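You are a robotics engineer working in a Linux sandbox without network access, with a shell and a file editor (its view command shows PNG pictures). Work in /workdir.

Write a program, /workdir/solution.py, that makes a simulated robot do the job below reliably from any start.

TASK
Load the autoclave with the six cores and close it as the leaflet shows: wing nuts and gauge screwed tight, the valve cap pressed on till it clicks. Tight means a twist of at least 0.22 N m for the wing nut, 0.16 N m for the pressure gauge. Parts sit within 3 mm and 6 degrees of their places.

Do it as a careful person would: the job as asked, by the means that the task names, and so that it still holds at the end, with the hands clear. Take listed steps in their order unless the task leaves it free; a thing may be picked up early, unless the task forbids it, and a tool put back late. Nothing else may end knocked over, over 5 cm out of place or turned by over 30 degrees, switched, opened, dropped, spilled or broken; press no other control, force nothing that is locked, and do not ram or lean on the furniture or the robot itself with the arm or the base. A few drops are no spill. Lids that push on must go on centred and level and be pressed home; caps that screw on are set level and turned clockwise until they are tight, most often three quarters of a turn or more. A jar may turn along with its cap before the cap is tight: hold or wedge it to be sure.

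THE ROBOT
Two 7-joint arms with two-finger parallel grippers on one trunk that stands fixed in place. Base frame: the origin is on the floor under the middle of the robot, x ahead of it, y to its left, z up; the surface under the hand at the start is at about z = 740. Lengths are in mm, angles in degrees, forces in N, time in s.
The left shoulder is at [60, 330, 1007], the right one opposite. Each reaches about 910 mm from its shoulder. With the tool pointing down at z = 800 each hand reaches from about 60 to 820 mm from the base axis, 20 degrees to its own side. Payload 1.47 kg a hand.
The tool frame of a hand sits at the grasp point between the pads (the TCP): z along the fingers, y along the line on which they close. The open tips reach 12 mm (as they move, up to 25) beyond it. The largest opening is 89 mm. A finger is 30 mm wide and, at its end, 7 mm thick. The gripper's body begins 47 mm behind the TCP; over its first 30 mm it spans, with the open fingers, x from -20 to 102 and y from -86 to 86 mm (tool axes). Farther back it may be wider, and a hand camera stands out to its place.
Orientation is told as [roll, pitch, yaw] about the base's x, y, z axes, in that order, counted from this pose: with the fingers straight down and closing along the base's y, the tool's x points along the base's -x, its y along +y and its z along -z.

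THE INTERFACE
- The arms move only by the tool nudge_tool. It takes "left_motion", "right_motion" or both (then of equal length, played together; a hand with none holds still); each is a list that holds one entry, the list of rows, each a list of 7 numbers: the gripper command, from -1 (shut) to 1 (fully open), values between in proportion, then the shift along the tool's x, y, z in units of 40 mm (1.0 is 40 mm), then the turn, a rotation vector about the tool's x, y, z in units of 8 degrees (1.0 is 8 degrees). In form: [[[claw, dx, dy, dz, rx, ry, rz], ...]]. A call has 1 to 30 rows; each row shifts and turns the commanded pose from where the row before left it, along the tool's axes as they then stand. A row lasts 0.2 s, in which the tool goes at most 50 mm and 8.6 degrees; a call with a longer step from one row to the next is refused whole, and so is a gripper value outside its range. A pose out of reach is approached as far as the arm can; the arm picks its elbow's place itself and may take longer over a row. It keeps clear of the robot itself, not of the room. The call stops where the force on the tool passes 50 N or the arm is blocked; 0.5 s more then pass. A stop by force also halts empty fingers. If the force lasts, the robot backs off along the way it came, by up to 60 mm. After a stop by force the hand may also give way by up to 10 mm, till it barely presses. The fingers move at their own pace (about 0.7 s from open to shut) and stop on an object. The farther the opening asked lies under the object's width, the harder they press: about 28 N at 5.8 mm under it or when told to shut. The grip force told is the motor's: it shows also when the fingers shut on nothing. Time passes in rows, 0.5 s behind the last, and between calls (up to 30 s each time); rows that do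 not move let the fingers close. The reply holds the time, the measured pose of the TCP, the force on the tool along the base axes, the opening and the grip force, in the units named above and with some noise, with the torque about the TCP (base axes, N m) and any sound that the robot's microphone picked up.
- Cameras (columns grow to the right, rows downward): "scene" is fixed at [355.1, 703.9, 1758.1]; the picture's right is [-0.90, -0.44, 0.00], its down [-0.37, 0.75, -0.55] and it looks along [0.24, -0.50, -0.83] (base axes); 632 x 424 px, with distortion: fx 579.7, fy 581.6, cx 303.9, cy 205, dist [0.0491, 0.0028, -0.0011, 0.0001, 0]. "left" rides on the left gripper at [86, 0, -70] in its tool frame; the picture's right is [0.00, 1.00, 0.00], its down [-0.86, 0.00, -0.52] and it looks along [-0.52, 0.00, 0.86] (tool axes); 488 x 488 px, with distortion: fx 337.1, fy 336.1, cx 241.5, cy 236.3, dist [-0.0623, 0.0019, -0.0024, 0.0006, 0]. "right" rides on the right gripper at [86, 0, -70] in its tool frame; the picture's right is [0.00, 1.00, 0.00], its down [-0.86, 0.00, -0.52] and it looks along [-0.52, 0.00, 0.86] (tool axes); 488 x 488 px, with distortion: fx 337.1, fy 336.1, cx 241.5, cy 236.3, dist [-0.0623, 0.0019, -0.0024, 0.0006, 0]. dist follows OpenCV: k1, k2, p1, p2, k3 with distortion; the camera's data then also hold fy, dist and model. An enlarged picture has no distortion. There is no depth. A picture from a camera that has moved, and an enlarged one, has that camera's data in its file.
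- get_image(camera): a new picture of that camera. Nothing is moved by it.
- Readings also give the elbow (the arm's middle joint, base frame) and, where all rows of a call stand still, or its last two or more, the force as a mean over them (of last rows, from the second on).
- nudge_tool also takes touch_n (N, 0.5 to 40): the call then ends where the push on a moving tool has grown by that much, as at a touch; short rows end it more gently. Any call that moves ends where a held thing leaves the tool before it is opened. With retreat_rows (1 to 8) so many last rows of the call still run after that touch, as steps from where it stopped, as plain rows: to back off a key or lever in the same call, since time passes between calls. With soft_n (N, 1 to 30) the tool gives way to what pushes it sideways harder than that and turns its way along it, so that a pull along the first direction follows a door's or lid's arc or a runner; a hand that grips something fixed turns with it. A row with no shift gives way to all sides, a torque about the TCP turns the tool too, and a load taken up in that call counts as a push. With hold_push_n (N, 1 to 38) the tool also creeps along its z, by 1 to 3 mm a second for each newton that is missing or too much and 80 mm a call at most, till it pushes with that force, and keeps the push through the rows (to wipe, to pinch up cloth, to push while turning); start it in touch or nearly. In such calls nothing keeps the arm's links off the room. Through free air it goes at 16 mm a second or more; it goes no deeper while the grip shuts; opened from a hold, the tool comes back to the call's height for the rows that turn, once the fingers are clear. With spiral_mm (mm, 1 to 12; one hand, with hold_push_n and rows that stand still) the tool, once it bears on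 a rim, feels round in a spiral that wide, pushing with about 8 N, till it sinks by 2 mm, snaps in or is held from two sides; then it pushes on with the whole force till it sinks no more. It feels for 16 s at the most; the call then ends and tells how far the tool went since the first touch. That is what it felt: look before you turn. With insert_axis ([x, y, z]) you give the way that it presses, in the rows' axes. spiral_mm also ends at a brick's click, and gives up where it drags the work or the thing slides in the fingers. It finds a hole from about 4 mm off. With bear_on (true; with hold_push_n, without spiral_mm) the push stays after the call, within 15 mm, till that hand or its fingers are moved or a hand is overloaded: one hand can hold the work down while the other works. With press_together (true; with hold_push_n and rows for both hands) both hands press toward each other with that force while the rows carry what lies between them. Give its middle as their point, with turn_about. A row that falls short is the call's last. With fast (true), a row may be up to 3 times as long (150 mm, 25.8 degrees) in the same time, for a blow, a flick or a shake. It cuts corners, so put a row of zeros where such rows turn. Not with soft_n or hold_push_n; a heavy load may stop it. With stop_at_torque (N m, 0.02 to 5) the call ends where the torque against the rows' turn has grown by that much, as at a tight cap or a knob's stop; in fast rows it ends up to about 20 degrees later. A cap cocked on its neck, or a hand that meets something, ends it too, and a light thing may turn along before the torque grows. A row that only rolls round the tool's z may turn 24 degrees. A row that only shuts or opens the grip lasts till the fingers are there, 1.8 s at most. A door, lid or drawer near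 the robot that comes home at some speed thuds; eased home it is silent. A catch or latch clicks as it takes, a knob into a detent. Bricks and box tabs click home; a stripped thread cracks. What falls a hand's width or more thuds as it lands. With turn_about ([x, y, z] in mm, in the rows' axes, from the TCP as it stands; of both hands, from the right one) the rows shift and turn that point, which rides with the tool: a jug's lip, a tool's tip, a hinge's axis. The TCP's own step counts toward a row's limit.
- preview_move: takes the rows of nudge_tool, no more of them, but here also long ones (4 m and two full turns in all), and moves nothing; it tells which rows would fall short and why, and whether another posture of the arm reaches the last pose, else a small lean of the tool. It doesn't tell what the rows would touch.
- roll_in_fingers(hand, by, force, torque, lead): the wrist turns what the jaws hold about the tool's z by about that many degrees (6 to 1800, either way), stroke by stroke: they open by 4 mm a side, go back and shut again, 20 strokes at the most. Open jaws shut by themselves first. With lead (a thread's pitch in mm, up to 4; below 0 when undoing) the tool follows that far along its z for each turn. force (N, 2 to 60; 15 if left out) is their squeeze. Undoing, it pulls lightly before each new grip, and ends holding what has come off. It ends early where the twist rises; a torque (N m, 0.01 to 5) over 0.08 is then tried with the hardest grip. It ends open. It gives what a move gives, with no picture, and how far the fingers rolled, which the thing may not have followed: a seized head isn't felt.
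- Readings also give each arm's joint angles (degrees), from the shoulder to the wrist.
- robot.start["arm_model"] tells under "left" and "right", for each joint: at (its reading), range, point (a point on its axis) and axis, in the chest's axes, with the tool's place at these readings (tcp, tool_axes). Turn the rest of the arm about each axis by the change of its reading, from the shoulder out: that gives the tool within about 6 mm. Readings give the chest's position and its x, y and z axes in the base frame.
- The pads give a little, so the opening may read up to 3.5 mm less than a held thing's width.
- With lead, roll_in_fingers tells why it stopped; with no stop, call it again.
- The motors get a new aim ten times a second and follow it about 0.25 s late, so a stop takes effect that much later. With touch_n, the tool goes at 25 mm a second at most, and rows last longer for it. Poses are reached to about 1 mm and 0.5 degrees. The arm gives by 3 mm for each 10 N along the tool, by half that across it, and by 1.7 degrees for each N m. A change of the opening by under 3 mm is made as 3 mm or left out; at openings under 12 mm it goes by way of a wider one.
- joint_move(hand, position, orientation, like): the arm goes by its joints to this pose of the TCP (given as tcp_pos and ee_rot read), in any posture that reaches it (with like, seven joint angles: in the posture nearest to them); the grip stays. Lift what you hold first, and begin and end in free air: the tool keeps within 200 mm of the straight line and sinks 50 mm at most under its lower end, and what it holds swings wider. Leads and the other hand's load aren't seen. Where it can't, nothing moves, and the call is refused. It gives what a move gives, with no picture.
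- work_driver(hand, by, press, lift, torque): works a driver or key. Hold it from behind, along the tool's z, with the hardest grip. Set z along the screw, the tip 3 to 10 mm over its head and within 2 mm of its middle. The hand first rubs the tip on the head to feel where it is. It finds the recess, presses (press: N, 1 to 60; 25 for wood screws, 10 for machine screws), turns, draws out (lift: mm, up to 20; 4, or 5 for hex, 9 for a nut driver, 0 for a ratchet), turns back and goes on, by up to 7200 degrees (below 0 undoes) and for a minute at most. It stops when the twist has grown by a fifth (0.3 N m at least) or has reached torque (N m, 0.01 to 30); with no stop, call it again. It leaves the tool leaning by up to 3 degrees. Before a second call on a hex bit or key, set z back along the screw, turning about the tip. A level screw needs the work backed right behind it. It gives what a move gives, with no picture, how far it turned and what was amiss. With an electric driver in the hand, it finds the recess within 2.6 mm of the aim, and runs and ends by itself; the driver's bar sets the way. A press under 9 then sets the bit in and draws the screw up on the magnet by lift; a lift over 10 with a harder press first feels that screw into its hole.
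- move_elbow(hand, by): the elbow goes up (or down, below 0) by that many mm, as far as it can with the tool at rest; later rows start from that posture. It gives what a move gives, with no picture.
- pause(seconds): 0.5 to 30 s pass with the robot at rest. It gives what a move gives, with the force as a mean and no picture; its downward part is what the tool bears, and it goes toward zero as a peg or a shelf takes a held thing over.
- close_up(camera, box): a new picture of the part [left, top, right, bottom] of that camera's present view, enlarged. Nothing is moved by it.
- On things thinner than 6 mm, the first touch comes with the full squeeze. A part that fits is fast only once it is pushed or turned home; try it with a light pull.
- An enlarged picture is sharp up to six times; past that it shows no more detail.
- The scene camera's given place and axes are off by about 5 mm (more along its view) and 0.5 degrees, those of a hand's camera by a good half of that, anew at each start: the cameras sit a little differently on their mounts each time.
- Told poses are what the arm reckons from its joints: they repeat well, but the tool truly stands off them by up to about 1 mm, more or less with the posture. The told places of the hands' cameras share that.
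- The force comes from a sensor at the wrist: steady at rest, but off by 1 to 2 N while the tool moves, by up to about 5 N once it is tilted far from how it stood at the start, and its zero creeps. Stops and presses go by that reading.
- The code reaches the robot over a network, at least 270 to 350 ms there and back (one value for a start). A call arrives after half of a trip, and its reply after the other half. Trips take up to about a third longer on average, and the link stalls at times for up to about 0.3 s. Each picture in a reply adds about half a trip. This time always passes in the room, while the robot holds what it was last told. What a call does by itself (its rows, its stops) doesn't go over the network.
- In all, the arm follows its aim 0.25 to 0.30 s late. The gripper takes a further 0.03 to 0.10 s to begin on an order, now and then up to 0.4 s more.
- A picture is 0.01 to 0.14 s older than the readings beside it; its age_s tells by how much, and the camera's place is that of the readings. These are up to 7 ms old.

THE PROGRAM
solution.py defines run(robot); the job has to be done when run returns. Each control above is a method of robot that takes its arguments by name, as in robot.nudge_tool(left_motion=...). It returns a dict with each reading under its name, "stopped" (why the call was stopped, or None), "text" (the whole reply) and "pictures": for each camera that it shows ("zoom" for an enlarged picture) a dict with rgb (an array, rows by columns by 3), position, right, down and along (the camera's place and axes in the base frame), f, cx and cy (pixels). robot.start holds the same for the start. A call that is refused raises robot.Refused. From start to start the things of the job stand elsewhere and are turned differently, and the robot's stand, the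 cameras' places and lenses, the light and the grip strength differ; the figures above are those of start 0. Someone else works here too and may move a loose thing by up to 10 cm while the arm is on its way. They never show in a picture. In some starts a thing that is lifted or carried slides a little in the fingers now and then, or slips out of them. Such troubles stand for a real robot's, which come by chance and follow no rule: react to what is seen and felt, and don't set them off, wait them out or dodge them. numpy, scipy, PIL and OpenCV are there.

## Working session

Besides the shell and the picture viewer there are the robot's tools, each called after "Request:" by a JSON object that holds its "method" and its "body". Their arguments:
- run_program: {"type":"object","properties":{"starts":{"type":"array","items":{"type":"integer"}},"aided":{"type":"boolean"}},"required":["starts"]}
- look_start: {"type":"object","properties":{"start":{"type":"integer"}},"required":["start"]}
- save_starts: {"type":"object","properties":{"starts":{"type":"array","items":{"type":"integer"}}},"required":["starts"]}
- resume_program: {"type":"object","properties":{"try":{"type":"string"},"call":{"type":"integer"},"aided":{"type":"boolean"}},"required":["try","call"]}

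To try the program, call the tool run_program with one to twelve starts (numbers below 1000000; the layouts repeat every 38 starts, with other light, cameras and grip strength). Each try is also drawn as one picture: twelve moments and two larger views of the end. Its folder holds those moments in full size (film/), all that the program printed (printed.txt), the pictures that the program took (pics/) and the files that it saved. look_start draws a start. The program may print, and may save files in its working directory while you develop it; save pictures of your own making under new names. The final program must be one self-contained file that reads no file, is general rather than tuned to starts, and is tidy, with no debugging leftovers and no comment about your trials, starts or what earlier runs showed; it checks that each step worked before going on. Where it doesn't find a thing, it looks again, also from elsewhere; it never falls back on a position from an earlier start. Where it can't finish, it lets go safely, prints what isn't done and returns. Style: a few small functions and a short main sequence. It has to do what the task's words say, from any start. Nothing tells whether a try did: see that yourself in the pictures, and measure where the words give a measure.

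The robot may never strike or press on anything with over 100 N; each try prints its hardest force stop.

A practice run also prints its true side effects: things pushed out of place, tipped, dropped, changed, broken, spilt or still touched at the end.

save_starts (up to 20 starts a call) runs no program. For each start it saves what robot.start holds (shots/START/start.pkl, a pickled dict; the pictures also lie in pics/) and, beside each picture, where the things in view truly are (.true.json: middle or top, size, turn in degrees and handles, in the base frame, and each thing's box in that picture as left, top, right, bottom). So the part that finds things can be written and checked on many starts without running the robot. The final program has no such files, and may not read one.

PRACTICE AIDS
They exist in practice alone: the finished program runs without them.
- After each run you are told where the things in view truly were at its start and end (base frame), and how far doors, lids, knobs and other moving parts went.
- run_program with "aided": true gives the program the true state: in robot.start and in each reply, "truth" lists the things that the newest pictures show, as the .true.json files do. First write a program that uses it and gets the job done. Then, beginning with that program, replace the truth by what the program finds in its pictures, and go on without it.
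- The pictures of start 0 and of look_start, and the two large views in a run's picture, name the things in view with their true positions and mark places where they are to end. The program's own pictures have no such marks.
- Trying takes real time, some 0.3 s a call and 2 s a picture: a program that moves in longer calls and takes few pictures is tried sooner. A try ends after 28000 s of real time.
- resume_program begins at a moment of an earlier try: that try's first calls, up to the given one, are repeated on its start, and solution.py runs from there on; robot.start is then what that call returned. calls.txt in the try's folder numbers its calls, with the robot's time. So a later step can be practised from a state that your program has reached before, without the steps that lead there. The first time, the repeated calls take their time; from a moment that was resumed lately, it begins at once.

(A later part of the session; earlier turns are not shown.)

```bash
cd /workdir; cat src/i_steps.py src/g_find.py
```

```text
# ---------------------------------------------------------------- fastening

Thread = namedtuple("Thread", "pitch home tips thickness opening torque")
THREADS = {NUT: Thread(1.25, 19, 16, 4, 48, 0.4), GAUGE: Thread(1.5, 40, 40, 22, 64, 0.34)}


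def overhead(bench, point):
    """The arm that reaches the point from the most nearly upright, and its pose there at the end of a stroke."""
    options = []
    for arm, lean in product(bench.arms, (0, 1.5, 3, 5, 8)):
        bearing = heading(point - arm.shoulder)
        end = pose(point, turn(polar(lean, bearing - 90)) @ pointing(bearing + 90)) @ pose([0, 0, -tip_reach(4)])
        ease = np.interp(arm.solve(raised(end, 22))[1][0], [-99, -20, 15], [-79, 0, 3])
        options.append((ease - 2 * lean + (arm is bench.working), arm, end))
    return max(options, key=lambda option: option[0])[1:]


def tighten(arm, limit, torque):
    """Creeps round by up to so many degrees; tells whether the twist, read at rest, got this high."""
    while limit > 0:
        before = arm.aim
        if arm.move(before @ spin(25), twist=1, stop_at_torque=max(0.05, torque - max(0, arm.torque[2]))):
            show(arm, "    creep")  #D
            for _ in range(4):
                arm.move(arm.aim @ spin(1), rest=2)
                log("    twist", round(torque, 2), arm.torque, arm.width)  #D
                if arm.torque[2] >= torque:
                    return True
        limit -= max(4, wrap(heading(before[:3, 1]) - heading(arm.aim[:3, 1])))
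        log("    crept", round(limit), arm.torque, arm.width)  #D
    return False


def screw(bench, kind, seat, tight):
    """Turns a part by its flat faces, half a turn at a time, until it is nearly home or tight. Its seat follows."""
    thread = THREADS[kind]
    arm, end = overhead(bench, apply(bench.pot @ seat, [0, 0, thread.tips]))
    left, arm.opening = wrap(heading((bench.pot @ seat)[:3, 0]) - heading(end[:3, 1]), 180) + 90, thread.opening
    glide(bench, arm, end @ spin(-left))
    if lower(arm, end @ spin(-left)) > 3:
        raise Trouble(f"the hand does not get down to the {kind.name}")
    rubs = False
    for _ in range(24):
        start, zero = arm.aim, arm.torque[2]
        arm.grip(0)
        if abs(arm.width - thread.thickness) > 2.5:
            raise Trouble(f"the jaws have missed the {kind.name}")
        free = min(left, (seat[2, 3] - thread.home) / thread.pitch * 360 - 60)
        if free > 5 and not rubs:
            rubs = arm.move(start @ spin(free / 2), start @ spin(free), twist=12, stop_at_torque=0.12)
            done = not tight and (rubs or free < left)
        else:
            done = not tight or tighten(arm, left - 10, zero + thread.torque)
        stroke = wrap(heading(start[:3, 1]) - heading(arm.aim[:3, 1]) - 90) + 90
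        sunk = min(thread.pitch * stroke / 360, seat[2, 3] - thread.home)
        seat[:], left, arm.opening = raised(seat, -sunk) @ spin(-stroke), left - stroke, thread.opening
        show(arm, f"  stroke {stroke:.0f} z {seat[2, 3]:.2f}")  #D
        if done:
            log("  screwed", kind.name, tight, desc(seat), "to go", round((seat[2, 3] - thread.home) / thread.pitch * 360))  #D
            arm.move(arm.aim, raised(arm.aim, kind.shape.corners[:, 2].max() - thread.tips + 12), step=6)
            return
        end, back = raised(end, -sunk), 180 * (left < 40)
        arm.move(arm.aim, *[end @ spin(-left - back * share) for share in (0, 0.5, 1)], twist=23.5)
        left += back
    raise Trouble(f"the {kind.name} does not get tight")


def press(bench, kind, seat):
    """Presses the cap home with the shut finger tips, which keep clear of the gauge."""
    frame, heard = bench.pot @ seat, "".join(arm.heard for arm in bench.arms)
    outward = heading(frame[:3, 3] - bench.pot[:3, 3])
    top = apply(frame, [0, 0, 23 + tip_reach(0)]) + polar(7, outward)
    tools = np.array([pose(top, pointing(outward + yaw)) for yaw in (0, 180)])
    arm, tool = tips_over(bench, tools, np.ones(2, bool))
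    arm.heard = heard
    if not 0.5 < lower(arm, tool) < 7:
        raise Trouble(f"the {kind.name} is not felt on the valve")
    zero = arm.force[2]
    for _ in range(14):
        arm.move(raised(arm.aim, -2), step=1, rest=2)
        show(arm, "  press")  #D
        clicked = "snap" in arm.heard or "click" in arm.heard
        if arm.force[2] - zero > (15 if clicked else 36):
            break
    arm.move(raised(arm.aim, 60), step=10)
    if not clicked:
        raise Trouble(f"the {kind.name} has not clicked")


# ---------------------------------------------------------------- the steps

def check(bench, kind, seat, least):
    """Looks at a seat from two sides; returns the pose of the part on it, or None. Both are in the pot's axes."""
    views, radius = [], kind.shape.radius + (55 if kind is CORE else 15)
    for leans in ((16, 26, 8), (-14, -7, 0)):
        goal = bench.pot @ seat
        views.append(watch(bench, bench.working, middle(kind, goal), 230, radius, (180, 130, 230, 100, 260), leans=leans))
        refit_pot(bench, bench.working, (kind.shape, goal))
        views[-1].rebase(bench.pot)
    starts = seat @ np.array(standing(180) if kind in THREADS else standing())
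    frame, share = best_fit(views, kind, list(starts), 0 if kind is GAUGE else 0.9)
    log("  check", kind.name, desc(frame), "seat", desc(seat), round(share, 2))  #D
    for view in views: drawn(view, (kind.shape, frame), name=f"check{views.index(view)}_" + kind.name)  #D
    empty = fit(views, RING, seat, (1, 1, 0.1, 0.1, 0.1, 0.1), 2)[1] - 0.25 if kind is CORE else 0
    log("    empty", empty)  #D
    if share < (max(0.45, empty) if kind is CORE else least) or frame[2, 3] < seat[2, 3] - 3:
        return None
    if kind is CORE:
        refit_tray(bench, views, frame)
    return frame


def refit_tray(bench, views, core):
    """Follows the tray that was put in last, which a core may have nudged."""
    shape, seat = [entry for entry in bench.fitted if entry[0] is not CORE.shape][-1]
    for view in views:
        view.blockers = [entry for entry in view.blockers if entry[0] is not shape] + [(CORE.shape, core)]
    frame, share = fit(views, shape, seat, (1, 1, 0.03, 0.05, 0.05, 2), 2)
    log("  tray", desc(seat), "->", desc(frame), round(share, 2), "core in tray", apply(inverse(frame), core[:3, 3]))  #D
    if share > 0.4:
        seat[:] = frame


def sits(frame, seats):
    """Whether a part in this pose is in its place."""
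    askew = np.abs(wrap(heading(frame[:3, 0]) - heading(seats[:, :3, 0].T))).min()
    return apart(frame, seats[0]) < 2.8 and frame[2, 3] - seats[0, 2, 3] < 3 and slant(frame) < 5.5 and askew < 4


def persist(step, bench, kind, *details):
    """Repeats a step that runs into trouble, each time a little differently."""
    bench.doubt, bench.relays, bench.near = 0, 0, None
    while True:
        try:
            return step(bench, kind, *details)
        except (Trouble, bench.robot.Refused) as trouble:
            log("TROUBLE", trouble)  #D
            bench.doubt, bench.near = bench.doubt + 0.3, bench.working.pose[:3, 3]
            let_go(bench.working)
            if bench.doubt > 3:
                raise Lost(trouble) from None


def install(bench, kind, seats, base=np.eye(4)):
    """Fetches a part and sets it on one of the seats on the base. That and the pose returned are in the pot's axes."""
    if EMPTY and not bench.doubt and sum(s is kind.shape for s, _ in bench.fitted) in (0, 1, 3): log("EMPTY", check(bench, kind, base @ seats[0], 0.6) is None)  #D
    frame = check(bench, kind, base @ seats[0], 0.58) if bench.doubt else None
    for _ in range(7):
        placed, goals = True, base @ seats
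        if frame is not None and sits(frame, goals):
            seat = pose([*frame[:2, 3], goals[0, 2, 3]]) @ spin(heading(frame[:3, 0]))
            bench.fitted.append((kind.shape, seat))
            keep(bench)  #D
            return seat
        if frame is not None and kind is CORE and slant(frame) < 25:
            coax(bench, bench.pot @ frame, bench.pot @ goals[0])
        else:
            frame = find(bench, kind, bench.near) if frame is None else bench.pot @ frame
            goal, placed = carry(bench, kind, frame, bench.pot @ goals)
            bench.near = middle(kind, goal)
        frame = check(bench, kind, goals[0], 0.5) if placed else None
    raise Trouble(f"the {kind.name} does not go into its place")


def load_tray(bench, kind, seat, level):
    """Puts a tray into the pot and a core into each of its rings. Returns the tray's pose."""
    tray = persist(install, bench, kind, seat @ kind.turns)
    for ring in RINGS:
        persist(install, bench, CORE, pose(ring + level * UP) @ ANY_TURN, tray)
    return tray


def load_cores(bench):
    carrier = load_tray(bench, CARRIER, pose(-80 * UP), 4)
    load_tray(bench, SHELF, pose([*carrier[:2, 3], -46]), 3)


def cover_pot(bench):
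    persist(install, bench, SEAL, ANY_TURN)
    persist(install, bench, LID, pose(8 * UP) @ spin(-90) @ LID.turns)
    for stud in STUDS:
        persist(install, bench, WASHER, pose(stud + 14 * UP) @ ANY_TURN)


def fasten_nuts(bench):
    """Runs each nut down, and only then tightens them crosswise, so that the lid stays level."""
    nuts = []
    for stud in STUDS:
        nuts.append(persist(install, bench, NUT, pose(stud + 26.5 * UP) @ ANY_TURN))
        persist(screw, bench, NUT, nuts[-1], False)
    for nut in nuts[::2] + nuts[1::2]:
        persist(screw, bench, NUT, nut, True)


def fit_gauge(bench):
    persist(screw, bench, GAUGE, persist(install, bench, GAUGE, pose(44.5 * UP) @ ANY_TURN), True)


def fit_cap(bench):
    persist(press, bench, CAP, persist(install, bench, CAP, pose(polar(36, -90, 20.5)) @ ANY_TURN))


def run(robot):
    bench = Bench(robot)
    steps = {"finding the pot": find_pot, "loading the cores": load_cores, "seal, lid and washers": cover_pot,
             "wing nuts": fasten_nuts, "gauge": fit_gauge, "valve cap": fit_cap}
    try:
        for name, step in list(steps.items()):
            step(bench)
            del steps[name]
    except (Lost, robot.Refused) as reason:
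        log("LOST", reason)  #D
        print(f"Not done: {'; '.join(steps)} ({reason}).")
    else:
        print("The autoclave is loaded and closed.")
    bench.working.park()


# ---------------------------------------------------------------- looking

def middle(kind, frame):
    return apply(frame, kind.shape.middle)


def choose_view(bench, arm, point, distance, wrists, tilt, leans=(0, 12, -12, 25, -25, 38)):
    """The first viewpoint, by lean and wrist angle, that the arm reaches and from which nothing hides the point."""
    frames = np.array([viewpoint(arm, point, distance + extra, wrist, tilt, lean)
                       for extra in (0, 50) for lean in leans for wrist in wrists])
    merit = np.minimum(arm.solve(frames)[1], 3) - 0.01 * np.arange(len(frames))
    if bench.pot is not None:
        merit += np.minimum(0, gaps(bench.relief(14, SKY), frames, hand_points(89)) - 12) / 3
        eyes, around = (frames @ CAMERA)[:, :3, 3], circle(12, 4, count=12) + point
        for shape, frame in bench.things():
            merit -= [20 * shape.hides(apply(inverse(frame), eye), apply(inverse(frame), around), 0).mean() for eye in eyes]
    return frames[merit.argmax()]


def watch(bench, arm, point, distance, radius=None, wrists=(180, 130, 230, 85, 275), tilt=31, **options):
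    """Takes the open hand to a viewpoint and returns the view; with the usual tilt it looks straight down."""
    arm.opening = 89
    glide(bench, arm, choose_view(bench, arm, point, distance, wrists, tilt, **options))
    arm.move(rest=1)
    return snap(arm, point, radius, bench.things())


def look_from_afar(bench, arm, frame, point=None, radius=None):
    """The view from a pose high over the bench, in a list that is empty if the arm can't go there."""
    bench.use(arm)
    if not arm.travel(frame):
        return []
    arm.grip(89)
    return [snap(arm, point, radius, bench.things())]


def survey(bench, wander=0):
    """Looks down on the whole bench anew, from places that lie up to so far off the usual ones."""
    views = []
    for arm in bench.arms:
        for x, y in ((400, 430), (640, 450), (800, 200), (600, 130), (410, 130)):
            point = np.array([x, y * arm.side, TABLE]) + polar(wander, bench.dice.uniform(0, 360))
            views += look_from_afar(bench, arm, choose_view(bench, arm, point, 380, (180, 130, 230), 31))
    bench.forget()
    bench.views = views
    for view in views:
        bench.note(view)


def find_pot(bench):
    """Finds the pot, and fits each camera's mount by looking at it from all round."""
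    for attempt in range(3):
        survey(bench, 50 * attempt)
        matches = sorted([(score, frame, view) for view in bench.views for score, frame in match(view, FLANGE, view.camera[:3, 3], 200)],
                         key=lambda entry: -entry[0])
        fits = [fit([view], POT, frame, (10, 10, 0.1, 0.1, 0.1, 5), 15) for _, frame, view in matches[:10]]
        pot, share = max(fits, key=lambda entry: entry[1], default=(None, 0))
        log("pot", share, pot is not None and desc(pot))  #D
        if share > 0.5:
            break
    else:
        raise Lost("the pot is not to be seen")
    for arm in bench.arms[::-1]:
        views = []
        for distance, wrist, tilt in ((250, 70, 19), (230, 120, 0), (220, 180, 40), (300, 180, 12), (230, 240, 0), (250, 290, 19)):
            frame = choose_view(bench, arm, pot[:3, 3], distance, [wrist], tilt)
            views += look_from_afar(bench, arm, frame, pot[:3, 3], 120)
        pot, share = fit(views, POT, pot, (5, 5, 0.01, 0.05, 0.05, 5), 8, arm=arm)
        log("calibrated", arm.name, desc(pot), share, desc(arm.mount))  #D
    bench.pot = pot


def guesses(bench, kind, count):
    """Where the survey shows something like this kind of part, the likeliest first; then where it shows anything."""
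    matches = [(score, middle(kind, frame)) for view in bench.views for score, frame in match(view, kind, view.camera[:3, 3], 290)]
    matches.sort(key=lambda entry: 0.4 * under(bench.bulky, entry[1]) - entry[0])
    taken = heights(bench.things())
    loose = cv2.morphologyEx(np.uint8((bench.ground > BOARD) & ~bench.bulky & (taken == TABLE)), cv2.MORPH_OPEN, disc(2))
    patches = [CORNER + [row, column, 0] for column, row in cv2.connectedComponentsWithStats(loose)[3][1:]]
    patches.sort(key=lambda point: np.linalg.norm(point - bench.pot[:3, 3]))
    points, known = [], [point for owner, point in bench.spent if owner in (kind, None)]
    for limit, candidates in ((count, [point for _, point in matches]), (2 * count, patches)):
        for point in candidates:
            new = all(np.linalg.norm((point - other)[:2]) > 25 + kind.shape.radius / 2 for other in known + points)
            if new and len(points) < limit and bench.within(point) and under(taken, point) < TABLE + 40:
                points.append(point)
    return points


def best_fit(views, kind, frames, enough):
    """The best fit from these resting poses, unless a clearly better one has the part tipped or propped up."""
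    def level(starts):
        return max((fit(views, kind.shape, start, (3, 3, 3, 0.3, 0.3, 12), 5) for start in starts), key=lambda entry: entry[1])

    frame, share = level(frames)
    if not kind.round:
        frame, share = level([nudged(frame, [0, 0, 0, 0, 0, by], kind.shape.middle) for by in (0, -4, 4, -8, 8)])
    if share > enough:
        return frame, share
    changes = [np.zeros(6), *(15 * np.eye(6)[3:5]), *(-15 * np.eye(6)[3:5]), 8 * np.eye(6)[2]]
    fits = [fit(views, kind.shape, nudged(start, change, kind.shape.middle), (3, 3, 4, 12, 12, 12), 5)
            for start in frames[:2] + [frame] for change in changes]
    log("    level", desc(frame), share, "loose", [round(float(x[1]), 2) for x in fits])  #D
    return max([(frame, share)] + [entry for entry in fits if entry[1] > share + 0.08], key=lambda entry: entry[1])


def inspect(bench, kind, point):
    """Looks closely for a part round the point; returns its pose, or None."""
    def merit(entry):
        spot = middle(kind, entry[1])
        off = np.linalg.norm((spot - point)[:2])
        return entry[0] + 0.2 * (off < 22) - off / 400 - 0.3 * under(bench.bulky, spot)

    for _ in range(2):
        arm = bench.nearest(point)
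        above = watch(bench, arm, np.append(point[:2], TABLE), 240)
        if bench.doubt:
            bench.renew(above, point)
        bench.note(above)
        matches = [entry for entry in match(above, kind, point, 130) if bench.within(middle(kind, entry[1]))]
        if not matches:
            log("inspect", kind.name, point, "nothing")  #D
            drawn(above, name="none_" + kind.name)  #D
            return None
        score, frame = max(matches, key=merit)
        log("inspect", kind.name, point, "score", round(score, 2), desc(frame))  #D
        point, before = middle(kind, frame), point
        if np.linalg.norm((point - before)[:2]) < 50:
            break
    frames = [frame for _, frame in matches if np.linalg.norm(middle(kind, frame) - point) < 20]
    views = [above, watch(bench, arm, point, 170 + kind.shape.radius, kind.shape.radius + 25, (120, 240, 180, 80, 280), -4)]
    bench.note(views[1])
    frame, share = best_fit(views, kind, frames[:8], 0.8)
    log("  fit", desc(frame), round(share, 2))  #D
    drawn(views[1], (kind.shape, frame), name="look_" + kind.name)  #D
    return frame if share > max(0.45, 1.15 - score) else None


def find(bench, kind, near=None):
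    """The pose of a loose part of this kind. It is sought near the given point first."""
    for attempt in range(4):
        if attempt:
            survey(bench, 40 * attempt)
        for point in [near] * (near is not None and attempt == 0) + guesses(bench, kind, 3 + attempt):
            frame = inspect(bench, kind, point)
            if frame is not None:
                return frame
            bench.spent.append((kind, point))
    raise Lost(f"no loose {kind.name} is to be seen")


def refit_pot(bench, arm, *blockers):
    """Sees where exactly the pot stands, as reckoned from the arm's present posture."""
    view = snap(arm, bench.pot[:3, 3], 100, list(blockers) + bench.things()[2:])
    pot, share = fit([view], POT, bench.pot, (1, 1, 0.3, 0.05, 0.05, 0.3), 2.5)
    log("  pot", desc(pot), round(share, 2))  #D
    if share > 0.35:
        bench.pot = pot
```

```bash
cd /workdir; cat src/e_parts.py; cat t15.py; cat tr.sh sh.sh
```

```text
# ---------------------------------------------------------------- the parts; each stands on z = 0 as it is to be fitted

STUDS = [polar(66, 45 + 90 * k) for k in range(4)]
RINGS = [polar(28.1, 120 * k) for k in range(3)]
VALVE = polar(36, 0)
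WING = [(6.5, 2.2), (12, 2.8), (18.9, 12), (18.9, 18.8), (17.3, 21.5), (12, 21.9), (10.4, 20.3), (6.5, 12)]
ROUND = range(0, 360, 15)


def fingers(width):
    half, tip = width / 2, tip_reach(width)
    solids = [block((-15, 15), (half, half + 7), (tip - 41, tip)),
              block((-8.5, 8.5), (half, half + 13.5), (tip - 41, tip - 9.5)),
              np.vstack([block((-14, 14), (half, half + 24), [tip - 41]), block((-14, 14), (0, half + 52), [tip - 70])])]
    return Shape(solids + [solid * [1, -1, 1] for solid in solids])


def ring_lines(z, places=RINGS):
    return [circle(radius, z + rise, at) for at in places for radius, rise in ((15, 3.2), (15.8, 3.9), (16.6, 3.9), (17.4, 3.2))]


def standing(period=1, step=15):
    return [spin(yaw) for yaw in range(0, period, step)]


def lying(height, period=360, step=15, tip=(90, 0, 0)):
    return [spin(yaw) @ pose([0, 0, height], turn(tip)) for yaw in range(0, period, step)]


class Grip:
    """Ways to hold a part such that the jaws close on a line of it, as tool poses in the part's axes.

    The least share of the line has to be between the pads. A shallow grip is taken with the finger tips on the bench,
    and serves only to set the part down another way.
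    """

    def __init__(self, line, width, yaws, tilts, shifts, depths, axes=np.eye(3), least=0.35, shallow=False):
        self.line, self.width, self.least, self.shallow = np.linspace(*np.array(line, float), 25), width, least, shallow
        self.tools = np.array([pose(self.line[12], axes @ pointing(yaw, tilt)) @ pose([shift, 0, depth - tip_reach(width)])
                               for yaw, tilt, shift, depth in product(yaws, tilts, shifts, depths)])

    def bite(self, tools):
        """The share of the line that lies well between the pads."""
        local = (self.line - tools[:, None, :3, 3]) @ tools[:, :3, :3]
        inside = (np.abs(local[..., 0]) < 13) & (local[..., 2] < tip_reach(self.width) - 1)
        return inside.mean(1)


class Kind:
    """A sort of part: its shape and colours, how it may lie about, and how it may be held.

    The hand may have to let it go as much as drop over its seat; a touch less than slack over the seat means that it is in.
    """

    def __init__(self, name, shape, colours, level, rests, turns, grips, holes=(), drop=2.5, slack=3):
        self.name, self.shape, self.colours, self.level, self.rests = name, shape, colours, level, rests
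        self.turns, self.round = np.array([spin(yaw) for yaw in turns]), turns is ROUND
        self.grips, self.holes, self.drop, self.slack = grips, holes, drop, slack


def axis(top, bottom, at=(0, 0)):
    return [(*at, top), (*at, bottom)]


POT = Shape([lathe((78, -12), (78, -0.5), (77.5, 0), count=96)]
            + [lathe((3.8, 0), (3.8, 32.2), (2.9, 33.4), at=at, count=16) for at in STUDS],
            [circle(77.75, -0.2, count=96), circle(48.2, 3, count=96)] + [circle(2.9, 33.4, at, 16) for at in STUDS])
WALL = Shape([np.vstack([polar(radius, [15 * k, 15 * k + 15], z) for radius in radii for z in (-100, top)])
              for k in range(24) for radii, top in (((48.4, 51), 3), ((51, 78), 0))] + POT.solids[1:])
FOOT = Shape([block((-85, 85), (-85, 85), (-100, -84)), block((-10, 16), (-110, 110), (-100, -91)),
              block((85, 500), (-59, -43), (-100, -82)), lathe((49, -100), (49, -80))])

RING = Shape([lathe((17.4, 0), (17.4, 3.2))], ring_lines(0, [(0, 0)]))

FLANGE = Kind("pot", Shape(POT.solids[:1]), [GREY], 100, [pose([0, 0, 100])], [0], [])
LEANS = (-20, -10, 0, 10, 20, 30)
ASKEW = tuple(side * tilt for side in (-1, 1) for tilt in (32, 45, 55, 70, 90, 110, 125, 140))
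CARRIER = Kind("carrier", Shape([lathe((46.6, 0), (46.6, 4), count=72), lathe((7, 4), (7, 33.6), (6.5, 34.1), count=24),
                                 lathe((4, 34), (4, 76.6), (2.5, 78.1), count=16)], ring_lines(4) + [circle(2.5, 78.1, count=16)]),
               [GREY] * 3, 4, standing(120), (0, 120, 240), [Grip(axis(76, 50), 8, range(0, 120, 15), LEANS, [0], [10])],
               slack=9)
SHELF = Kind("shelf", Shape([lathe((46.6, 0), (46.6, 3), count=72), lathe((7.5, 3), (7.5, 27.2), (7, 28), count=24)],
                            ring_lines(3) + [circle(4.7, 28, count=24)]),
             [BRASS] * 2, 3, standing(120), (0, 120, 240), [Grip(axis(28, 12), 15, range(0, 120, 15), LEANS, [0], [6])],
             slack=9)
CORE = Kind("core", Shape([lathe((13, 0), (14.1, 1.1), (14.1, 22.9), (13, 24))], [circle(13.05, 24), circle(14.1, 22.9)]),
            [GREY], 14, standing() + lying(14, 180, 30), ROUND,
            [Grip(axis(23.5, 11), 28, [0], (-16, -10, 0, 10, 16, 25), (-11, -6, 0, 6, 11), (0.5, 8)),
             Grip(axis(23.5, 16.5), 28, [0], (-10, -5, 0, 5, 10), (-11.5, -6, 6, 11.5), [0.5]),
             Grip(axis(23, 1), 28, [0], ASKEW, [0], [6])], drop=15.5, slack=1.8)
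SEAL = Kind("seal", Shape([lathe((58, 0), (59, 1), (59, 7), (58, 8), count=96)], [circle(52.3, 8, count=96)]),
            [RED], 5, standing(), ROUND, [Grip(axis(8, 0, (0, 54.3)), 9, (0, 180), (-8, 0, 8), [0], [2.5])],
            holes=[circle(52, 5)], drop=6, slack=6)
LID = Kind("lid", Shape([lathe((60.4, 0), (60.4, 6), count=96), lathe((11, 6), (11, 32), count=24),
                         lathe((5, 32), (5, 39), (3.8, 41), count=16), lathe((7, 6), (7, 11), at=VALVE, count=16),
                         lathe((3, 11), (3, 26), at=VALVE, count=12)]
                        + [lathe((11.5, 0), (11.5, 6), at=at, count=24) for at in STUDS],
                        [circle(4.8, 6, at, 24) for at in STUDS]),
           [GREY] * 3 + [BRASS] * 2 + [GREY] * 4, 6, standing(360, 10), [0], [Grip(axis(32, 12), 22, ROUND, LEANS, [0], [7])], slack=8)
WASHER = Kind("washer", Shape([lathe((9.9, 0), (10.6, 0.7), (10.6, 4.3), (9.9, 5))],
                              [circle(4.45, 4.3, count=24), circle(5.15, 5, count=24), circle(9.9, 5), circle(10.6, 4.3)]),
              [GREY], 18, [pose([0, 0, 15]), np.eye(4)], ROUND, [Grip(axis(5, -4), 21, [0], (-10, 0, 10, 20), (-6, 0, 6), [5])],
              holes=[circle(4.3, 5)], drop=12, slack=12)
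NUT = Kind("wing nut", Shape([lathe((7.4, 0), (8, 0.6), (8, 11.4), (7.4, 12), count=32)]
                             + [np.array([(side * x, y, z) for x, z in WING for y in (-2, 2)]) for side in (-1, 1)]),
           [BRASS] * 3, 9, lying(8) + standing(180), (0, 180),
           [Grip(axis(18.8, 12), 37.8, [90], (-15, 0, 15) + ASKEW, (-11, -7, 0, 7, 11), (4, 9)),
            Grip([(-12, 0, 11), (12, 0, 11)], 22, (0, 180), range(-30, 31, 10), [0], [6], turn([90, 0, 0]), least=0.9)]
           + [Grip(axis(18.8, 12), 37.5, (90, 270), (-6, 0, 6), (-9, -4, 4, 9), [6],
                   turn([0, 0, roll]) @ turn([90, 0, 0]), least=0.8, shallow=True) for roll in (-8.5, 8.5)],
           holes=[circle(4, 12)], drop=1.5, slack=3.5)
GAUGE = Kind("gauge", Shape([lathe((10, 0), (10.5, 0.5), (10.5, 12.5), (5, 15), count=32), lathe((4.5, 15), (4.5, 22), count=16),
                             apply(pose([0, 0, 46], turn([90, 0, 0])), lathe((23.5, -11), (25, -9.5), (25, 9.5), (23.5, 11)))]),
             [BRASS, BRASS, GREY], 16, lying(11) + lying(10, tip=(0, 71, 0)) + standing(180), (0, 180),
             [Grip([(0, -9.5, 46), (0, 9.5, 46)], 50, [90], (-20, 0, 20) + ASKEW, (-6, 0, 6), [10], turn([0, roll, 0]))
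              for roll in (0, -18, 18, -36, 36)]
             + [Grip(axis(52, 40), 22, [0], (-71, -50, -35, 35, 50, 71), [0], [12], least=0.9)], drop=0.5, slack=2.3)
CAP = Kind("valve cap", Shape([lathe((11, 0), (11, 14)), lathe((11, 14), (11, 24), (9, 26))], [circle(9, 26)]),
           [GREY, RED], 20, standing() + lying(11, 360, 30) + lying(26, 360, 120, (180, 0, 0)), ROUND,
           [Grip(axis(24, 8), 22, [0], (-30, -20, -10, 0, 10, 20, 30, 45), (-7, 0, 7), (0, 5)), Grip(axis(24, 2), 22, [0], ASKEW, [0], [6])],
           slack=4)
ANY_TURN = np.array(standing(360, 7))
KINDS = [CARRIER, SHELF, CORE, SEAL, LID, WASHER, NUT, GAUGE, CAP]  #D
"""direct placements of a kind: grip, tries, last gap, touch"""
import re,glob,sys,numpy as np
from core import *
def P(s):
    m=re.search(r'\[(\S+) (\S+) (\S+) sl(\S+)@(\S+) hx(\S+)\]',s);return list(map(float,m.groups()))
rows=[]
for run in sorted(sum((glob.glob('runs/'+p+'*') for p in sys.argv[2:]),[])):
    cur=None
    for l in open(run+'/log.txt'):
        m=re.search(r'plan (.*) (left|right) cost',l)
        if m:
            cur=None
            if m[1]==sys.argv[1] and 'direct' in l:
                x,y,z,sl,at,hx=P(l[l.index('in part'):]);t=(180-sl)*(1 if abs(wrap(at-hx))<90 else -1)
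                cur=dict(run=run[5:],n=int(l.split()[0]),t=t,g=[],touch=[],sh=[],off=[],chk='');rows.append(cur)
        if not cur: continue
        m=re.search(r'in hand .* (\S+)$',l)
        if m: cur['sh'].append(float(m[1]))
        m=re.search(r'gap (\S+) part \[(\S+) (\S+) .*goal \[(\S+) (\S+) ',l)
        if m: cur['g'].append(float(m[1]));cur['touch'].append('TOUCH' in l);cur['off'].append(np.hypot(float(m[2])-float(m[4]),float(m[3])-float(m[5])))
        m=re.search(r'check .* (\S+)$',l)
        if m and not cur['chk']: cur['chk']=m[1]
rows=[r for r in rows if r['g']]
if len(rows)<30:
    for r in sorted(rows,key=lambda r:r['t']): print(r['run'],r['n'],'t %.0f'%r['t'],r['g'],'touch',r['touch'][-1],'share',r['sh'][0],'check',r['chk'])
else:
    for lo,hi in ((-90,-50),(-50,-25),(-25,-5),(-5,5),(5,25),(25,50),(50,90)):
        R=[r for r in rows if lo<=r['t']<hi];print((lo,hi),len(R),'tries',sorted(len(r['g']) for r in R),'no touch',[(r['g'][-1],r['chk']) for r in R if not r['touch'][-1]])
    print('last gaps',np.percentile([r['g'][-1] for r in rows],[0,5,50,95,100]),'misses',np.percentile([g for r in rows for g in r['g'][:-1]],[0,5,50,95,100]))
#!/bin/bash
# tr.sh run : only the unusual things of a run
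echo "== $1"; grep -E "TROUBLE|LOST|!!|BLOCKED|drag |relay|refused|UNWIND|coaxed|check |set: |nothing" /workdir/runs/$1/log.txt | sed -E -e 's/ part \[.*//' -e 's/ seat \[[^]]*\]//' -e 's/ tool \[.*//' -e 's/sl([0-9.]+)@-?[0-9]+/sl\1/' -e 's/(UNWIND).*/\1/' -e 's/err \[.*T \[[^]]*\]//' -e 's/relay \[([0-9.-]+) ([0-9.-]+) [0-9.]+ (sl[0-9]+).*/relay \1 \2 \3/' -e 's/!! stopped in row.*//' -e 's/ hx[-0-9.]+//' | awk '{ if ($2=="set:") {n++; g=g" "$6; next} if (n>1) printf "  tries:%s\n",g; n=0; g=""; if ($2=="check" && $NF>=0.66) next; if (NF>1) {$1=$1; print substr($0,1,'${2:-150}')} }'
#!/bin/bash
# sh.sh run from to [width] [extra grep -v] : compact excerpt
./lg.sh $1 "firm|  pot |level|empty|ELBOW|UNWIND|    off|steer|check ${5:+|$5}" 400 | awk -v a=$2 -v b=$3 '$1>=a && $1<=b' | sed -E -e 's/ goal \[([0-9.-]+ [0-9.-]+ [0-9.]+)[^]]*\]/ goal \1/' -e 's/ T \[[^]]*\]//' -e 's/in hand .* -> /in hand /' -e 's/ seat .*\] / /' -e 's/err \[0. 0. 0.\] //' -e 's/  +/ /g' | cut -c1-${4:-190}
```

```bash
cd /workdir; cat src/b_arm.py src/f_room.py
```

```text
# ---------------------------------------------------------------- arms

def tip_reach(width):
    """How far the finger tips stand beyond the TCP at this opening."""
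    return np.sqrt(55 ** 2 - ((width - 17) / 2) ** 2) - 30.4


class Arm:
    def __init__(self, robot, name):
        self.robot, self.name = robot, name
        self.model = {key: np.array(value, float) for key, value in robot.start["arm_model"][name].items()}
        self.chest = np.array(robot.start["chest position"])
        self.shoulder = self.chest + self.model["point"][0]
        self.side = np.sign(self.shoulder[1])
        self.home = pose([330, 480 * self.side, 1020], pointing(180 + 30 * self.side))
        self.opening, self.mount, self.tint, self.heard = 89.0, np.eye(4), None, ""
        self.read(robot.start)
        self.aim = self.pose

    def read(self, reply):
        angles = Rotation.from_euler("xyz", reply[self.name + "_ee_rot"], degrees=True)
        self.pose = pose(reply[self.name + "_tcp_pos"], angles.as_matrix() @ pointing(0))
        self.width = reply[self.name + "_gripper_width"]
        self.force = np.array(reply.get(self.name + "_mean force", reply[self.name + "_force"]))
        self.torque = np.array(reply[self.name + "_torque"])
        self.joints = np.array(reply[self.name + "_joint angles"])
        self.stopped, self.text = reply["stopped"], reply["text"]
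        self.heard += " ".join(line for line in self.text.splitlines() if line.startswith("heard"))

    def forward(self, joints):
        """Joint axes, joint places, tool axes and TCP for a batch of postures."""
        m, count = self.model, len(joints)
        rot, shift, axes, points = np.tile(np.eye(3), (count, 1, 1)), np.tile(self.chest, (count, 1)), [], []
        for j in range(7):
            axes.append(rot @ m["axis"][j])
            points.append(rot @ m["point"][j] + shift)
            rot = rot @ turn(np.outer(joints[:, j] - m["at"][j], m["axis"][j]))
            shift = points[-1] - rot @ m["point"][j]
        return np.stack(axes, 1), np.stack(points, 1), rot @ m["tool_axes"].T, rot @ m["tcp"] + shift

    def solve(self, frames, seed=None):
        """Elbow-up postures for a batch of tool poses, and how comfortable they are (below 0: out of reach)."""
        frames = np.reshape(frames, (-1, 4, 4))
        side, (low, high) = np.sign(self.model["axis"][0, 2]), self.model["range"].T
        bearing = heading((frames[:, :3, 3] - 200 * frames[:, :3, 2] - self.shoulder).T)
        yaw = heading(frames[:, :3, 1].T) - 90
        joints = np.tile([0.0, 20, 0, 100, 0, 60, 0], (len(frames), 1))
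        joints[:, 0], joints[:, 6] = side * bearing, side * wrap(180 - yaw + bearing)
        if seed is not None:
            joints[:] = seed
        weight = np.array([1, 1, 0.15, 1, 1, 1, 1.0])
        for _ in range(30):
            axes, points, rot, tcp = self.forward(joints)
            miss = np.hstack([frames[:, :3, 3] - tcp,
                              300 * Rotation.from_matrix(frames[:, :3, :3] @ rot.transpose(0, 2, 1)).as_rotvec()])
            jac = np.concatenate([np.cross(axes, tcp[:, None] - points), 300 * axes], 2) * weight[:, None]
            step = jac @ np.linalg.solve(jac.transpose(0, 2, 1) @ jac + 60 * np.eye(6), miss[..., None])
            step = np.degrees(step[..., 0]) * weight
            joints = np.clip(joints + step / np.maximum(1, np.abs(step).max(1, keepdims=True) / 20), low, high)
        ease = np.column_stack([np.minimum(joints - low, high - joints) - [15, 10, 15, 5, 30, 10, 25],
                                60 - np.abs(joints[:, 2]), 4 * (joints[:, 3] - 39), np.maximum(-15, 100 - np.abs(joints[:, 4])),
                                2 * (joints[:, 5] - 22)]).min(1)
        return joints, np.where(np.linalg.norm(miss, axis=1) < 1.5, ease, -99)

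    def drawn_in(self, frames, bend=42):
        """The poses, each drawn toward the shoulder until the elbow reads this much; at 23 the arm is straight."""
        frames = np.array(frames)
        for _ in range(25):
            far = self.solve(frames)[0][:, 3] < bend
            if not far.any():
                break
            frames[far, :2, 3] += 0.007 * (self.shoulder[:2] - frames[far, :2, 3])
        return frames

    def travel(self, frame):
        """A free move by the joints, high over everything; tells whether there was a way."""
        if self.aim[2, 3] < 990:
            self.move(raised(self.aim, 15), *self.drawn_in([raised(self.aim, 1010 - self.aim[2, 3])]))
        angles = Rotation.from_matrix(frame[:3, :3] @ pointing(0)).as_euler("xyz", degrees=True)
        try:
            self.read(self.robot.joint_move(hand=self.name, position=frame[:3, 3].tolist(), orientation=angles.tolist(),
                                            like=self.solve(frame)[0][0].tolist()))
        except self.robot.Refused as refusal:  #D
            log("refused", desc(frame), self.joints, refusal)  #D
            return False  #D
        except self.robot.Refused:
            return False
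        self.aim = self.pose if self.stopped else frame
        return not self.stopped

    def park(self):
        """Takes the hand out to its own side. While there is no free way, it edges the joints toward that posture."""
        for _ in range(10):
            if self.travel(self.home):
                break
            way = self.solve(self.home)[0][0] - self.joints
            _, _, axes, places = self.forward(self.joints + np.outer(np.linspace(0, 35, 8)[1:], way / max(35, *np.abs(way))))
            self.move(*map(pose, np.maximum(places, [250, -900, 1010]), axes))
            log("STAGE", self.joints, desc(self.pose), self.stopped, 'out of reach' in self.text)  #D

    def unwind(self):
        """Brings the arm back to an elbow-up posture, if it has left that."""
        if abs(self.joints[2]) > 50:
            before = self.joints  #D
            self.read(self.robot.move_elbow(hand=self.name, by=200))
            log("ELBOW", before, self.joints, self.pose[:3, 3] - self.aim[:3, 3], self.stopped)  #D
            self.aim = self.pose
        if self.joints[3] < 23 or np.abs(self.joints - self.solve(self.pose)[0][0]).max() > 75:
            log("UNWIND", self.joints, self.solve(self.pose))  #D
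            self.park()

    def arc(self, goal):
        """Poses from here to the goal with all joints turning evenly, so that the wrist neither flips nor meets its stop."""
        ends = self.solve([self.aim, goal])[0]
        count = max(np.linalg.norm(goal[:3, 3] - self.aim[:3, 3]) / 30, np.abs(ends[1] - ends[0]).max() / 7.5)
        _, _, axes, places = self.forward(np.linspace(*ends, int(count) + 2))
        return np.array([self.aim, *map(pose, places[1:-1], axes[1:-1]), goal])

    def move(self, *frames, step=40, twist=8, rest=0, **options):
        """Straight moves through the given poses; tells whether something stopped them."""
        rows = []
        for frame in frames:
            change = Rotation.from_matrix(self.aim[:3, :3].T @ frame[:3, :3]).as_rotvec(degrees=True)
            way = self.aim[:3, :3].T @ (frame[:3, 3] - self.aim[:3, 3])
            count = max(1, int(np.ceil(max(np.linalg.norm(way) / step, np.linalg.norm(change) / twist))))
            rows += [[*(turn(-change * i / count) @ way / count / 40), *(change / count / 8)] for i in range(count)]
            self.aim = frame
        rows = [[float(x) for x in (self.opening / 44.5 - 1, *row)] for row in rows + [np.zeros(6)] * rest]
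        for first in range(0, len(rows), 30):
            self.read(self.robot.nudge_tool(**{self.name + "_motion": [rows[first:first + 30]]}, **options))
            if self.stopped:
                break
        cut = bool(self.stopped) or "out of reach" in self.text and np.abs(self.pose - self.aim).max() > 4
        if cut:
            self.aim = self.pose
        return cut

    def grip(self, opening):
        self.opening = float(np.clip(opening, 0, 89))
        self.move(rest=1)


# ---------------------------------------------------------------- the bench, and keeping clear of what is on it

CORNER, CELLS = np.array([150, -750, TABLE]), (950, 1500)
BOARD, CLUTTER, SKY = TABLE + 8, TABLE + 26, TABLE + 78


def lattice(xs, ys, zs):
    return block(*[np.linspace(*span, int(abs(span[1] - span[0]) / 7) + 2) if np.ndim(span) else [span]
                   for span in (xs, ys, zs)])


def hand_points(*widths):
    """Points on the outside of the hand at these openings, in the tool's axes."""
    parts = [lattice((-22, 22), (0, 52), -47), lattice((22, 102), (0, 24), -55), lattice((-57, -22), (0, 38), -75)]
    for width in widths:
        half, tip = width / 2, tip_reach(width)
        parts += [lattice((-15, 15), (half, half + 7), (tip - 40, tip)), lattice((-8.5, 8.5), half + 13.5, (tip - 40, tip - 9.5))]
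        for back in np.arange(40, 70, 3):
            wide = 12.5 if back < 51 else 6.5
            parts.append(lattice((-wide, wide), half + np.interp(back, [40, 49, 56.5, 65, 70], [14, 25, 33.5, 50, 55]), tip - back))
    return np.vstack(parts + [part * [1, -1, 1] for part in parts] + [lathe(*[(48, z) for z in range(-290, -89, 20)], count=16)])


def heights(things):
    """A map of how high these things stand, a cell to the mm."""
    image = np.full(CELLS, TABLE, np.float32)
    for solid in sorted((apply(frame, solid) for shape, frame in things for solid in shape.solids), key=lambda s: s[:, 2].max()):
        fill(image, solid - CORNER, solid[:, 2].max())
    return image


def under(image, points):
    """What a map holds below each point."""
    cells = np.clip(np.round(points[..., :2] - CORNER[:2]).astype(int), 0, np.array(CELLS) - 1)
    return image[cells[..., 0], cells[..., 1]]


def gaps(relief, frames, points):
    """For each pose, how far the points could still sink."""
    frames = np.reshape(frames, (-1, 4, 4))
    placed = points @ frames[:, :3, :3].transpose(0, 2, 1) + frames[:, None, :3, 3]
    return (placed[..., 2] - under(relief, placed)).min(1)


class Bench:
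    """What is known of the bench: the pot, what is fitted to it, and where other things lie."""

    def __init__(self, robot):
        self.robot, self.arms = robot, [Arm(robot, "left"), Arm(robot, "right")]
        self.pot, self.fitted, self.working = None, [], self.arms[1]
        self.dice, self.doubt, self.relays, self.near = np.random.default_rng(0), 0, 0, None
        self.forget()

    def forget(self):
        self.views, self.spent, self.ground = [], [], np.full(CELLS, CLUTTER, np.float32)
        self.bulky, self.top = np.zeros(CELLS, bool), np.ones(CELLS, bool)

    def things(self):
        if self.pot is None:
            return []
        return [(WALL, self.pot), (FOOT, self.pot)] + [(shape, self.pot @ frame) for shape, frame in self.fitted]

    def note(self, view):
        """Marks what a view shows to be bare bench or board, and the bench's edges. Large patches left are leaflet or wall."""
        self.ground[(view.plan(WOOD, CORNER, CELLS) > 0.6) & (self.ground > BOARD)] = BOARD
        self.ground[view.plan(BARE, CORNER, CELLS) > 0.6] = TABLE
        rows, columns = (np.flatnonzero(share >= 0.4 * share.max()) for share in map((self.ground <= BOARD).mean, (1, 0)))
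        self.top[:] = False
        self.top[rows[0]:, columns[0]:columns[-1]] = True
        covered = np.uint8((self.ground > BOARD) & (heights(self.things()) == TABLE))
        covered = cv2.morphologyEx(covered, cv2.MORPH_CLOSE, np.ones((9, 9)))
        dense = cv2.blur(np.float32(covered), (260, 100)) > 0.88
        self.bulky = (cv2.dilate(np.uint8(dense), np.ones((100, 260))) & covered) > 0

    def renew(self, view, point):
        """Marks anew what a view shows round a point, since things may have come to lie there."""
        around = heights([(Shape([lathe((120, 0), (120, 1))]), pose([*point[:2], TABLE]))]) > TABLE
        self.ground[around & (sum(view.plan(colour, CORNER, CELLS) for colour in (GREY, BRASS, RED)) > 0.6)] = CLUTTER

    def cleared(self, shape, frame):
        """The map without this part."""
        own = (cv2.dilate(heights([(shape, frame)]), disc(5)) > TABLE) & (self.ground > BOARD)
        return np.where(own, np.float32(TABLE if apply(frame, shape.corners)[:, 2].min() < TABLE + 5 else BOARD), self.ground)

    def relief(self, margin, floor=TABLE, without=None):
        """How high things stand, grown sideways by a margin. The leaflet and the wall rise steeply behind the pot."""
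        ground = np.where(self.top.any(1, keepdims=True), self.cleared(*without) if without else self.ground, np.float32(TABLE))
        ground = cv2.morphologyEx(ground, cv2.MORPH_OPEN, disc(2))
        behind = int(self.pot[0, 3] + 150 - CORNER[0])
        ground[behind:] = np.maximum(ground[behind:], TABLE + 1.5 * np.cumsum((self.bulky & (ground > BOARD))[behind:], axis=0))
        return np.maximum(floor, cv2.dilate(np.maximum(ground, heights(self.things())), disc(margin)))

    def room(self, without):
        """A map of how far it is to the nearest thing or edge."""
        return cv2.distanceTransform(np.uint8((self.relief(1, without=without) == TABLE) & self.top), cv2.DIST_L2, 5)

    def within(self, point):
        """Whether a point is over the bench and not too far off for the arms."""
        return under(self.top, point) and np.linalg.norm((point - self.nearest(point).shoulder)[:2]) < 920

    def nearest(self, point):
        return min(self.arms, key=lambda arm: np.linalg.norm(arm.shoulder - point))

    def use(self, arm):
        """Parks the other arm, if it was at work."""
        other, self.working = self.working, arm
        if other is not arm:
            other.park()


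def glide(bench, arm, goal, load=np.zeros((0, 3))):
    """Takes the hand, with the points of its load, over everything to the goal or to just above it."""
    bench.use(arm)
    relief = bench.relief(14, SKY)
    points = np.vstack([hand_points(*np.linspace(0, max(arm.opening, arm.width), 3)), load])
    last = arm.drawn_in([raised(goal, max(0, 12 - gaps(relief, goal, points)[0]))])
    for prepare, bend in ((arm.unwind, 42), (arm.unwind, 60), (arm.park, 60)):
        if bend > 42 or len(arm.arc(last[0])) > 4:
            prepare()
        path = arm.arc(goal)
        for _ in range(2):
            level = path[:, 2, 3] + np.maximum(0, 12 - gaps(relief, path, points))
            level = np.maximum.reduce([level, np.append(level[1:], 0), np.append(0, level[:-1])])
            path[:, 2, 3] = np.minimum(np.maximum.accumulate(level), np.maximum.accumulate(level[::-1])[::-1])
            path = arm.drawn_in(path, bend)
        if not arm.move(*path, *last, step=45, twist=8.4):
            return
        show(arm, f"BLOCKED {arm.joints}")  #D
        if arm.stopped:
            break
    raise Trouble("the hand's move was cut short")
```

```bash
cd /workdir; ./mk.sh y9; python3 t15.py gauge 04 03; grep -n "def pointing" -A8 src/a_head.py; cat src/d_fit.py | sed -n 60,148p
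```

```text
045_start19 1378 t -62 [3.6, 3.5, -0.9] touch False share 0.63 check 0.19
041_start9 1294 t -57 [4.3, 2.0] touch True share 0.75 check 0.73
046_start3 1825 t -57 [0.1] touch True share 0.69 check 0.82
046_start4 1400 t -57 [4.7, 1.0] touch True share 0.82 check 0.7
045_start1 1373 t -55 [4.2, -0.8] touch True share 0.9 check 0.18
046_start0 1209 t -55 [4.3, 4.1, 4.2, 4.1, 3.9, 4.2, 3.9, -0.6] touch True share 0.82 check 0.8
046_start11 1604 t -55 [4.0, 4.3, -0.6] touch True share 0.79 check 0.81
041_start12 1402 t 48 [4.3, 0.1] touch True share 0.9 check 0.8
040_start7 1347 t 55 [3.9, -0.0] touch True share 0.86 check 0.89
041_start40 1474 t 55 [-1.3] touch False share 0.91 check 0.91
045_start18 1405 t 55 [-0.7] touch False share 0.93 check 0.86
045_start19 1487 t 55 [3.6, 2.9, -1.4] touch True share 0.61 check 0.93
045_start11 1511 t 57 [2.5, -0.7] touch True share 0.86 check 0.87
046_start11 1477 t 57 [4.0, 4.7, 4.3, 4.5, 4.6, 4.4, 4.5, -2.3] touch False share 0.91 check 0.32
73:def pointing(yaw, tilt=0.0):
74-    """Tool axes with the fingers down; a positive tilt lifts the camera's side."""
75-    return turn([0, 0, yaw]) @ turn([0, tilt, 0]) @ np.diag([-1.0, 1.0, -1.0])
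76-

def nearest_edges(image, pixels, normals, reach):
    """Offset along each normal of the best edge within reach, and whether there is one."""
    offsets = np.arange(-np.ceil(reach) - 1, np.ceil(reach) + 1.1, 0.5)
    grid = (pixels[:, None] + offsets[:, None] * normals[:, None]).astype(np.float32)
    profile = cv2.remap(image, grid[..., 0], grid[..., 1], cv2.INTER_LINEAR, borderMode=cv2.BORDER_REPLICATE)
    slope = np.linalg.norm(np.atleast_3d(profile[:, 2:] - profile[:, :-2]), axis=2)
    before, here, after = slope[:, :-2], slope[:, 1:-1], slope[:, 2:]
    peaks = here * (here > before) * (here >= after) * (here > 2.5) * np.exp(-(offsets[2:-2] / reach) ** 2)
    best = np.arange(len(pixels)), peaks.argmax(1)
    bend = np.minimum(before[best] - 2 * here[best] + after[best], -1e-6)
    return offsets[2:-2][best[1]] + 0.25 * (before[best] - after[best]) / bend, peaks[best] > 0


def nudged(frame, change, centre=np.zeros(3), axes=np.eye(3)):
    """The frame shifted, and turned about one of its points, along the given axes."""
    point = apply(frame, centre)
    return pose(point + axes @ change[:3], turn(axes @ change[3:6])) @ pose(-point) @ frame


def fit(views, shape, frame, spread, reach=3.0, axes=np.eye(3), arm=None):
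    """Moves the shape onto the edges in the views; with an arm, that hand's camera mount is fitted too.

    Spread is how far the pose may be off (x, y, z and turns about them), reach how far edges are sought, in mm.
    Returns the pose and the share of the outline that lies on edges.
    """
    spread = np.array(list(spread) + [3, 3, 3, 0.3, 0.3, 0.3] * (arm is not None), float)
    change, share = np.zeros(len(spread)), 0.0

    def place(values):
        if arm:
            arm.mount = pose(values[6:9], turn(values[9:]))
        return nudged(frame, values, shape.middle, axes)

    for scope in np.geomspace(reach, 0.3, 9):
        where, found, total = place(change), [], 0
        for view in views:
            points, normals = shape.outline(view, where)
            total += len(points)
            if len(points):
                scale = view.scale(apply(where, shape.middle))
                pixels = view.project(apply(where, points))
                offset, seen = nearest_edges(view.rgb, pixels, normals, max(2, scope * scale))
                goal = (pixels * normals).sum(1) + offset
                found.append((view, points[seen], normals[seen], goal[seen], max(0.7, 0.12 * scale, scope * scale / 3)))
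        if total < 20:
            return frame, 0.0

        def misses(values):
            where = place(values)
            return np.concatenate([((view.project(apply(where, points)) * normals).sum(1) - goal) / width
                                   for view, points, normals, goal, width in found])

        miss = misses(change)
        slopes = np.column_stack([(misses(change + step) - miss) / 0.01 for step in 0.01 * np.eye(len(change))])
        for _ in range(3):
            weighted = slopes.T * (0.25 / (1 + miss ** 2))
            step = np.linalg.solve(weighted @ slopes + np.diag(spread ** -2), -weighted @ miss - change / spread ** 2)
            change, miss = change + step, miss + slopes @ step
        share = np.sum(np.abs(miss) < 1.5) / total
    return place(change), share


def match(view, kind, point, reach):
    """Resting poses of a kind within reach of the point, each with how well it suits the colours, the best first."""
    cell, size = 1 + (reach > 150 or kind.shape.radius > 50), kind.shape.radius
    half, eye = int((1.2 * size + 12) / cell), view.camera[:3, 3]
    span, middle = half + reach // cell, np.append(point[:2], TABLE + kind.level)
    seen = {colour: view.plan(colour, middle - [span * cell, span * cell, 0], (2 * span + 1,) * 2, cell)
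            for colour in set(kind.colours)}
    found = []
    for rest in kind.rests[::3 if reach > 150 and len(kind.rests) > 12 else 1]:
        frame = pose(np.append(point[:2] - apply(rest, kind.shape.middle)[:2], TABLE)) @ rest
        layers = sorted(zip([apply(frame, solid) for solid in kind.shape.solids], kind.colours), key=lambda layer: layer[0][:, 2].max())
        stencil = np.full((2 * half + 1,) * 2, BARE, np.uint8)
        for corners, colour in layers + [(apply(frame, hole), BARE) for hole in kind.holes]:
            fill(stencil, (eye + (corners - eye) * (middle[2] - eye[2]) / (corners[:, 2:] - eye[2]) - middle) / cell + half, colour)
        score = weights = 0
        for colour, image in seen.items():
            inside = (stencil == colour).astype(np.float32)
            if inside.sum() * cell ** 2 > 40:
                band = cv2.dilate(inside, disc(6 / cell)) - inside
                weight = inside.sum() ** 0.5
                score = score + weight * cv2.matchTemplate(image, inside / inside.sum() - band / band.sum(), cv2.TM_CCORR)
                weights += weight
        score /= weights
        for peak in np.argwhere((score > 0.3) & (score == cv2.dilate(score, disc(14 / cell)))):
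            found.append((score[tuple(peak)], pose([*(peak * cell - reach // cell * cell), 0]) @ frame))
    return sorted(found, key=lambda entry: -entry[0])
```

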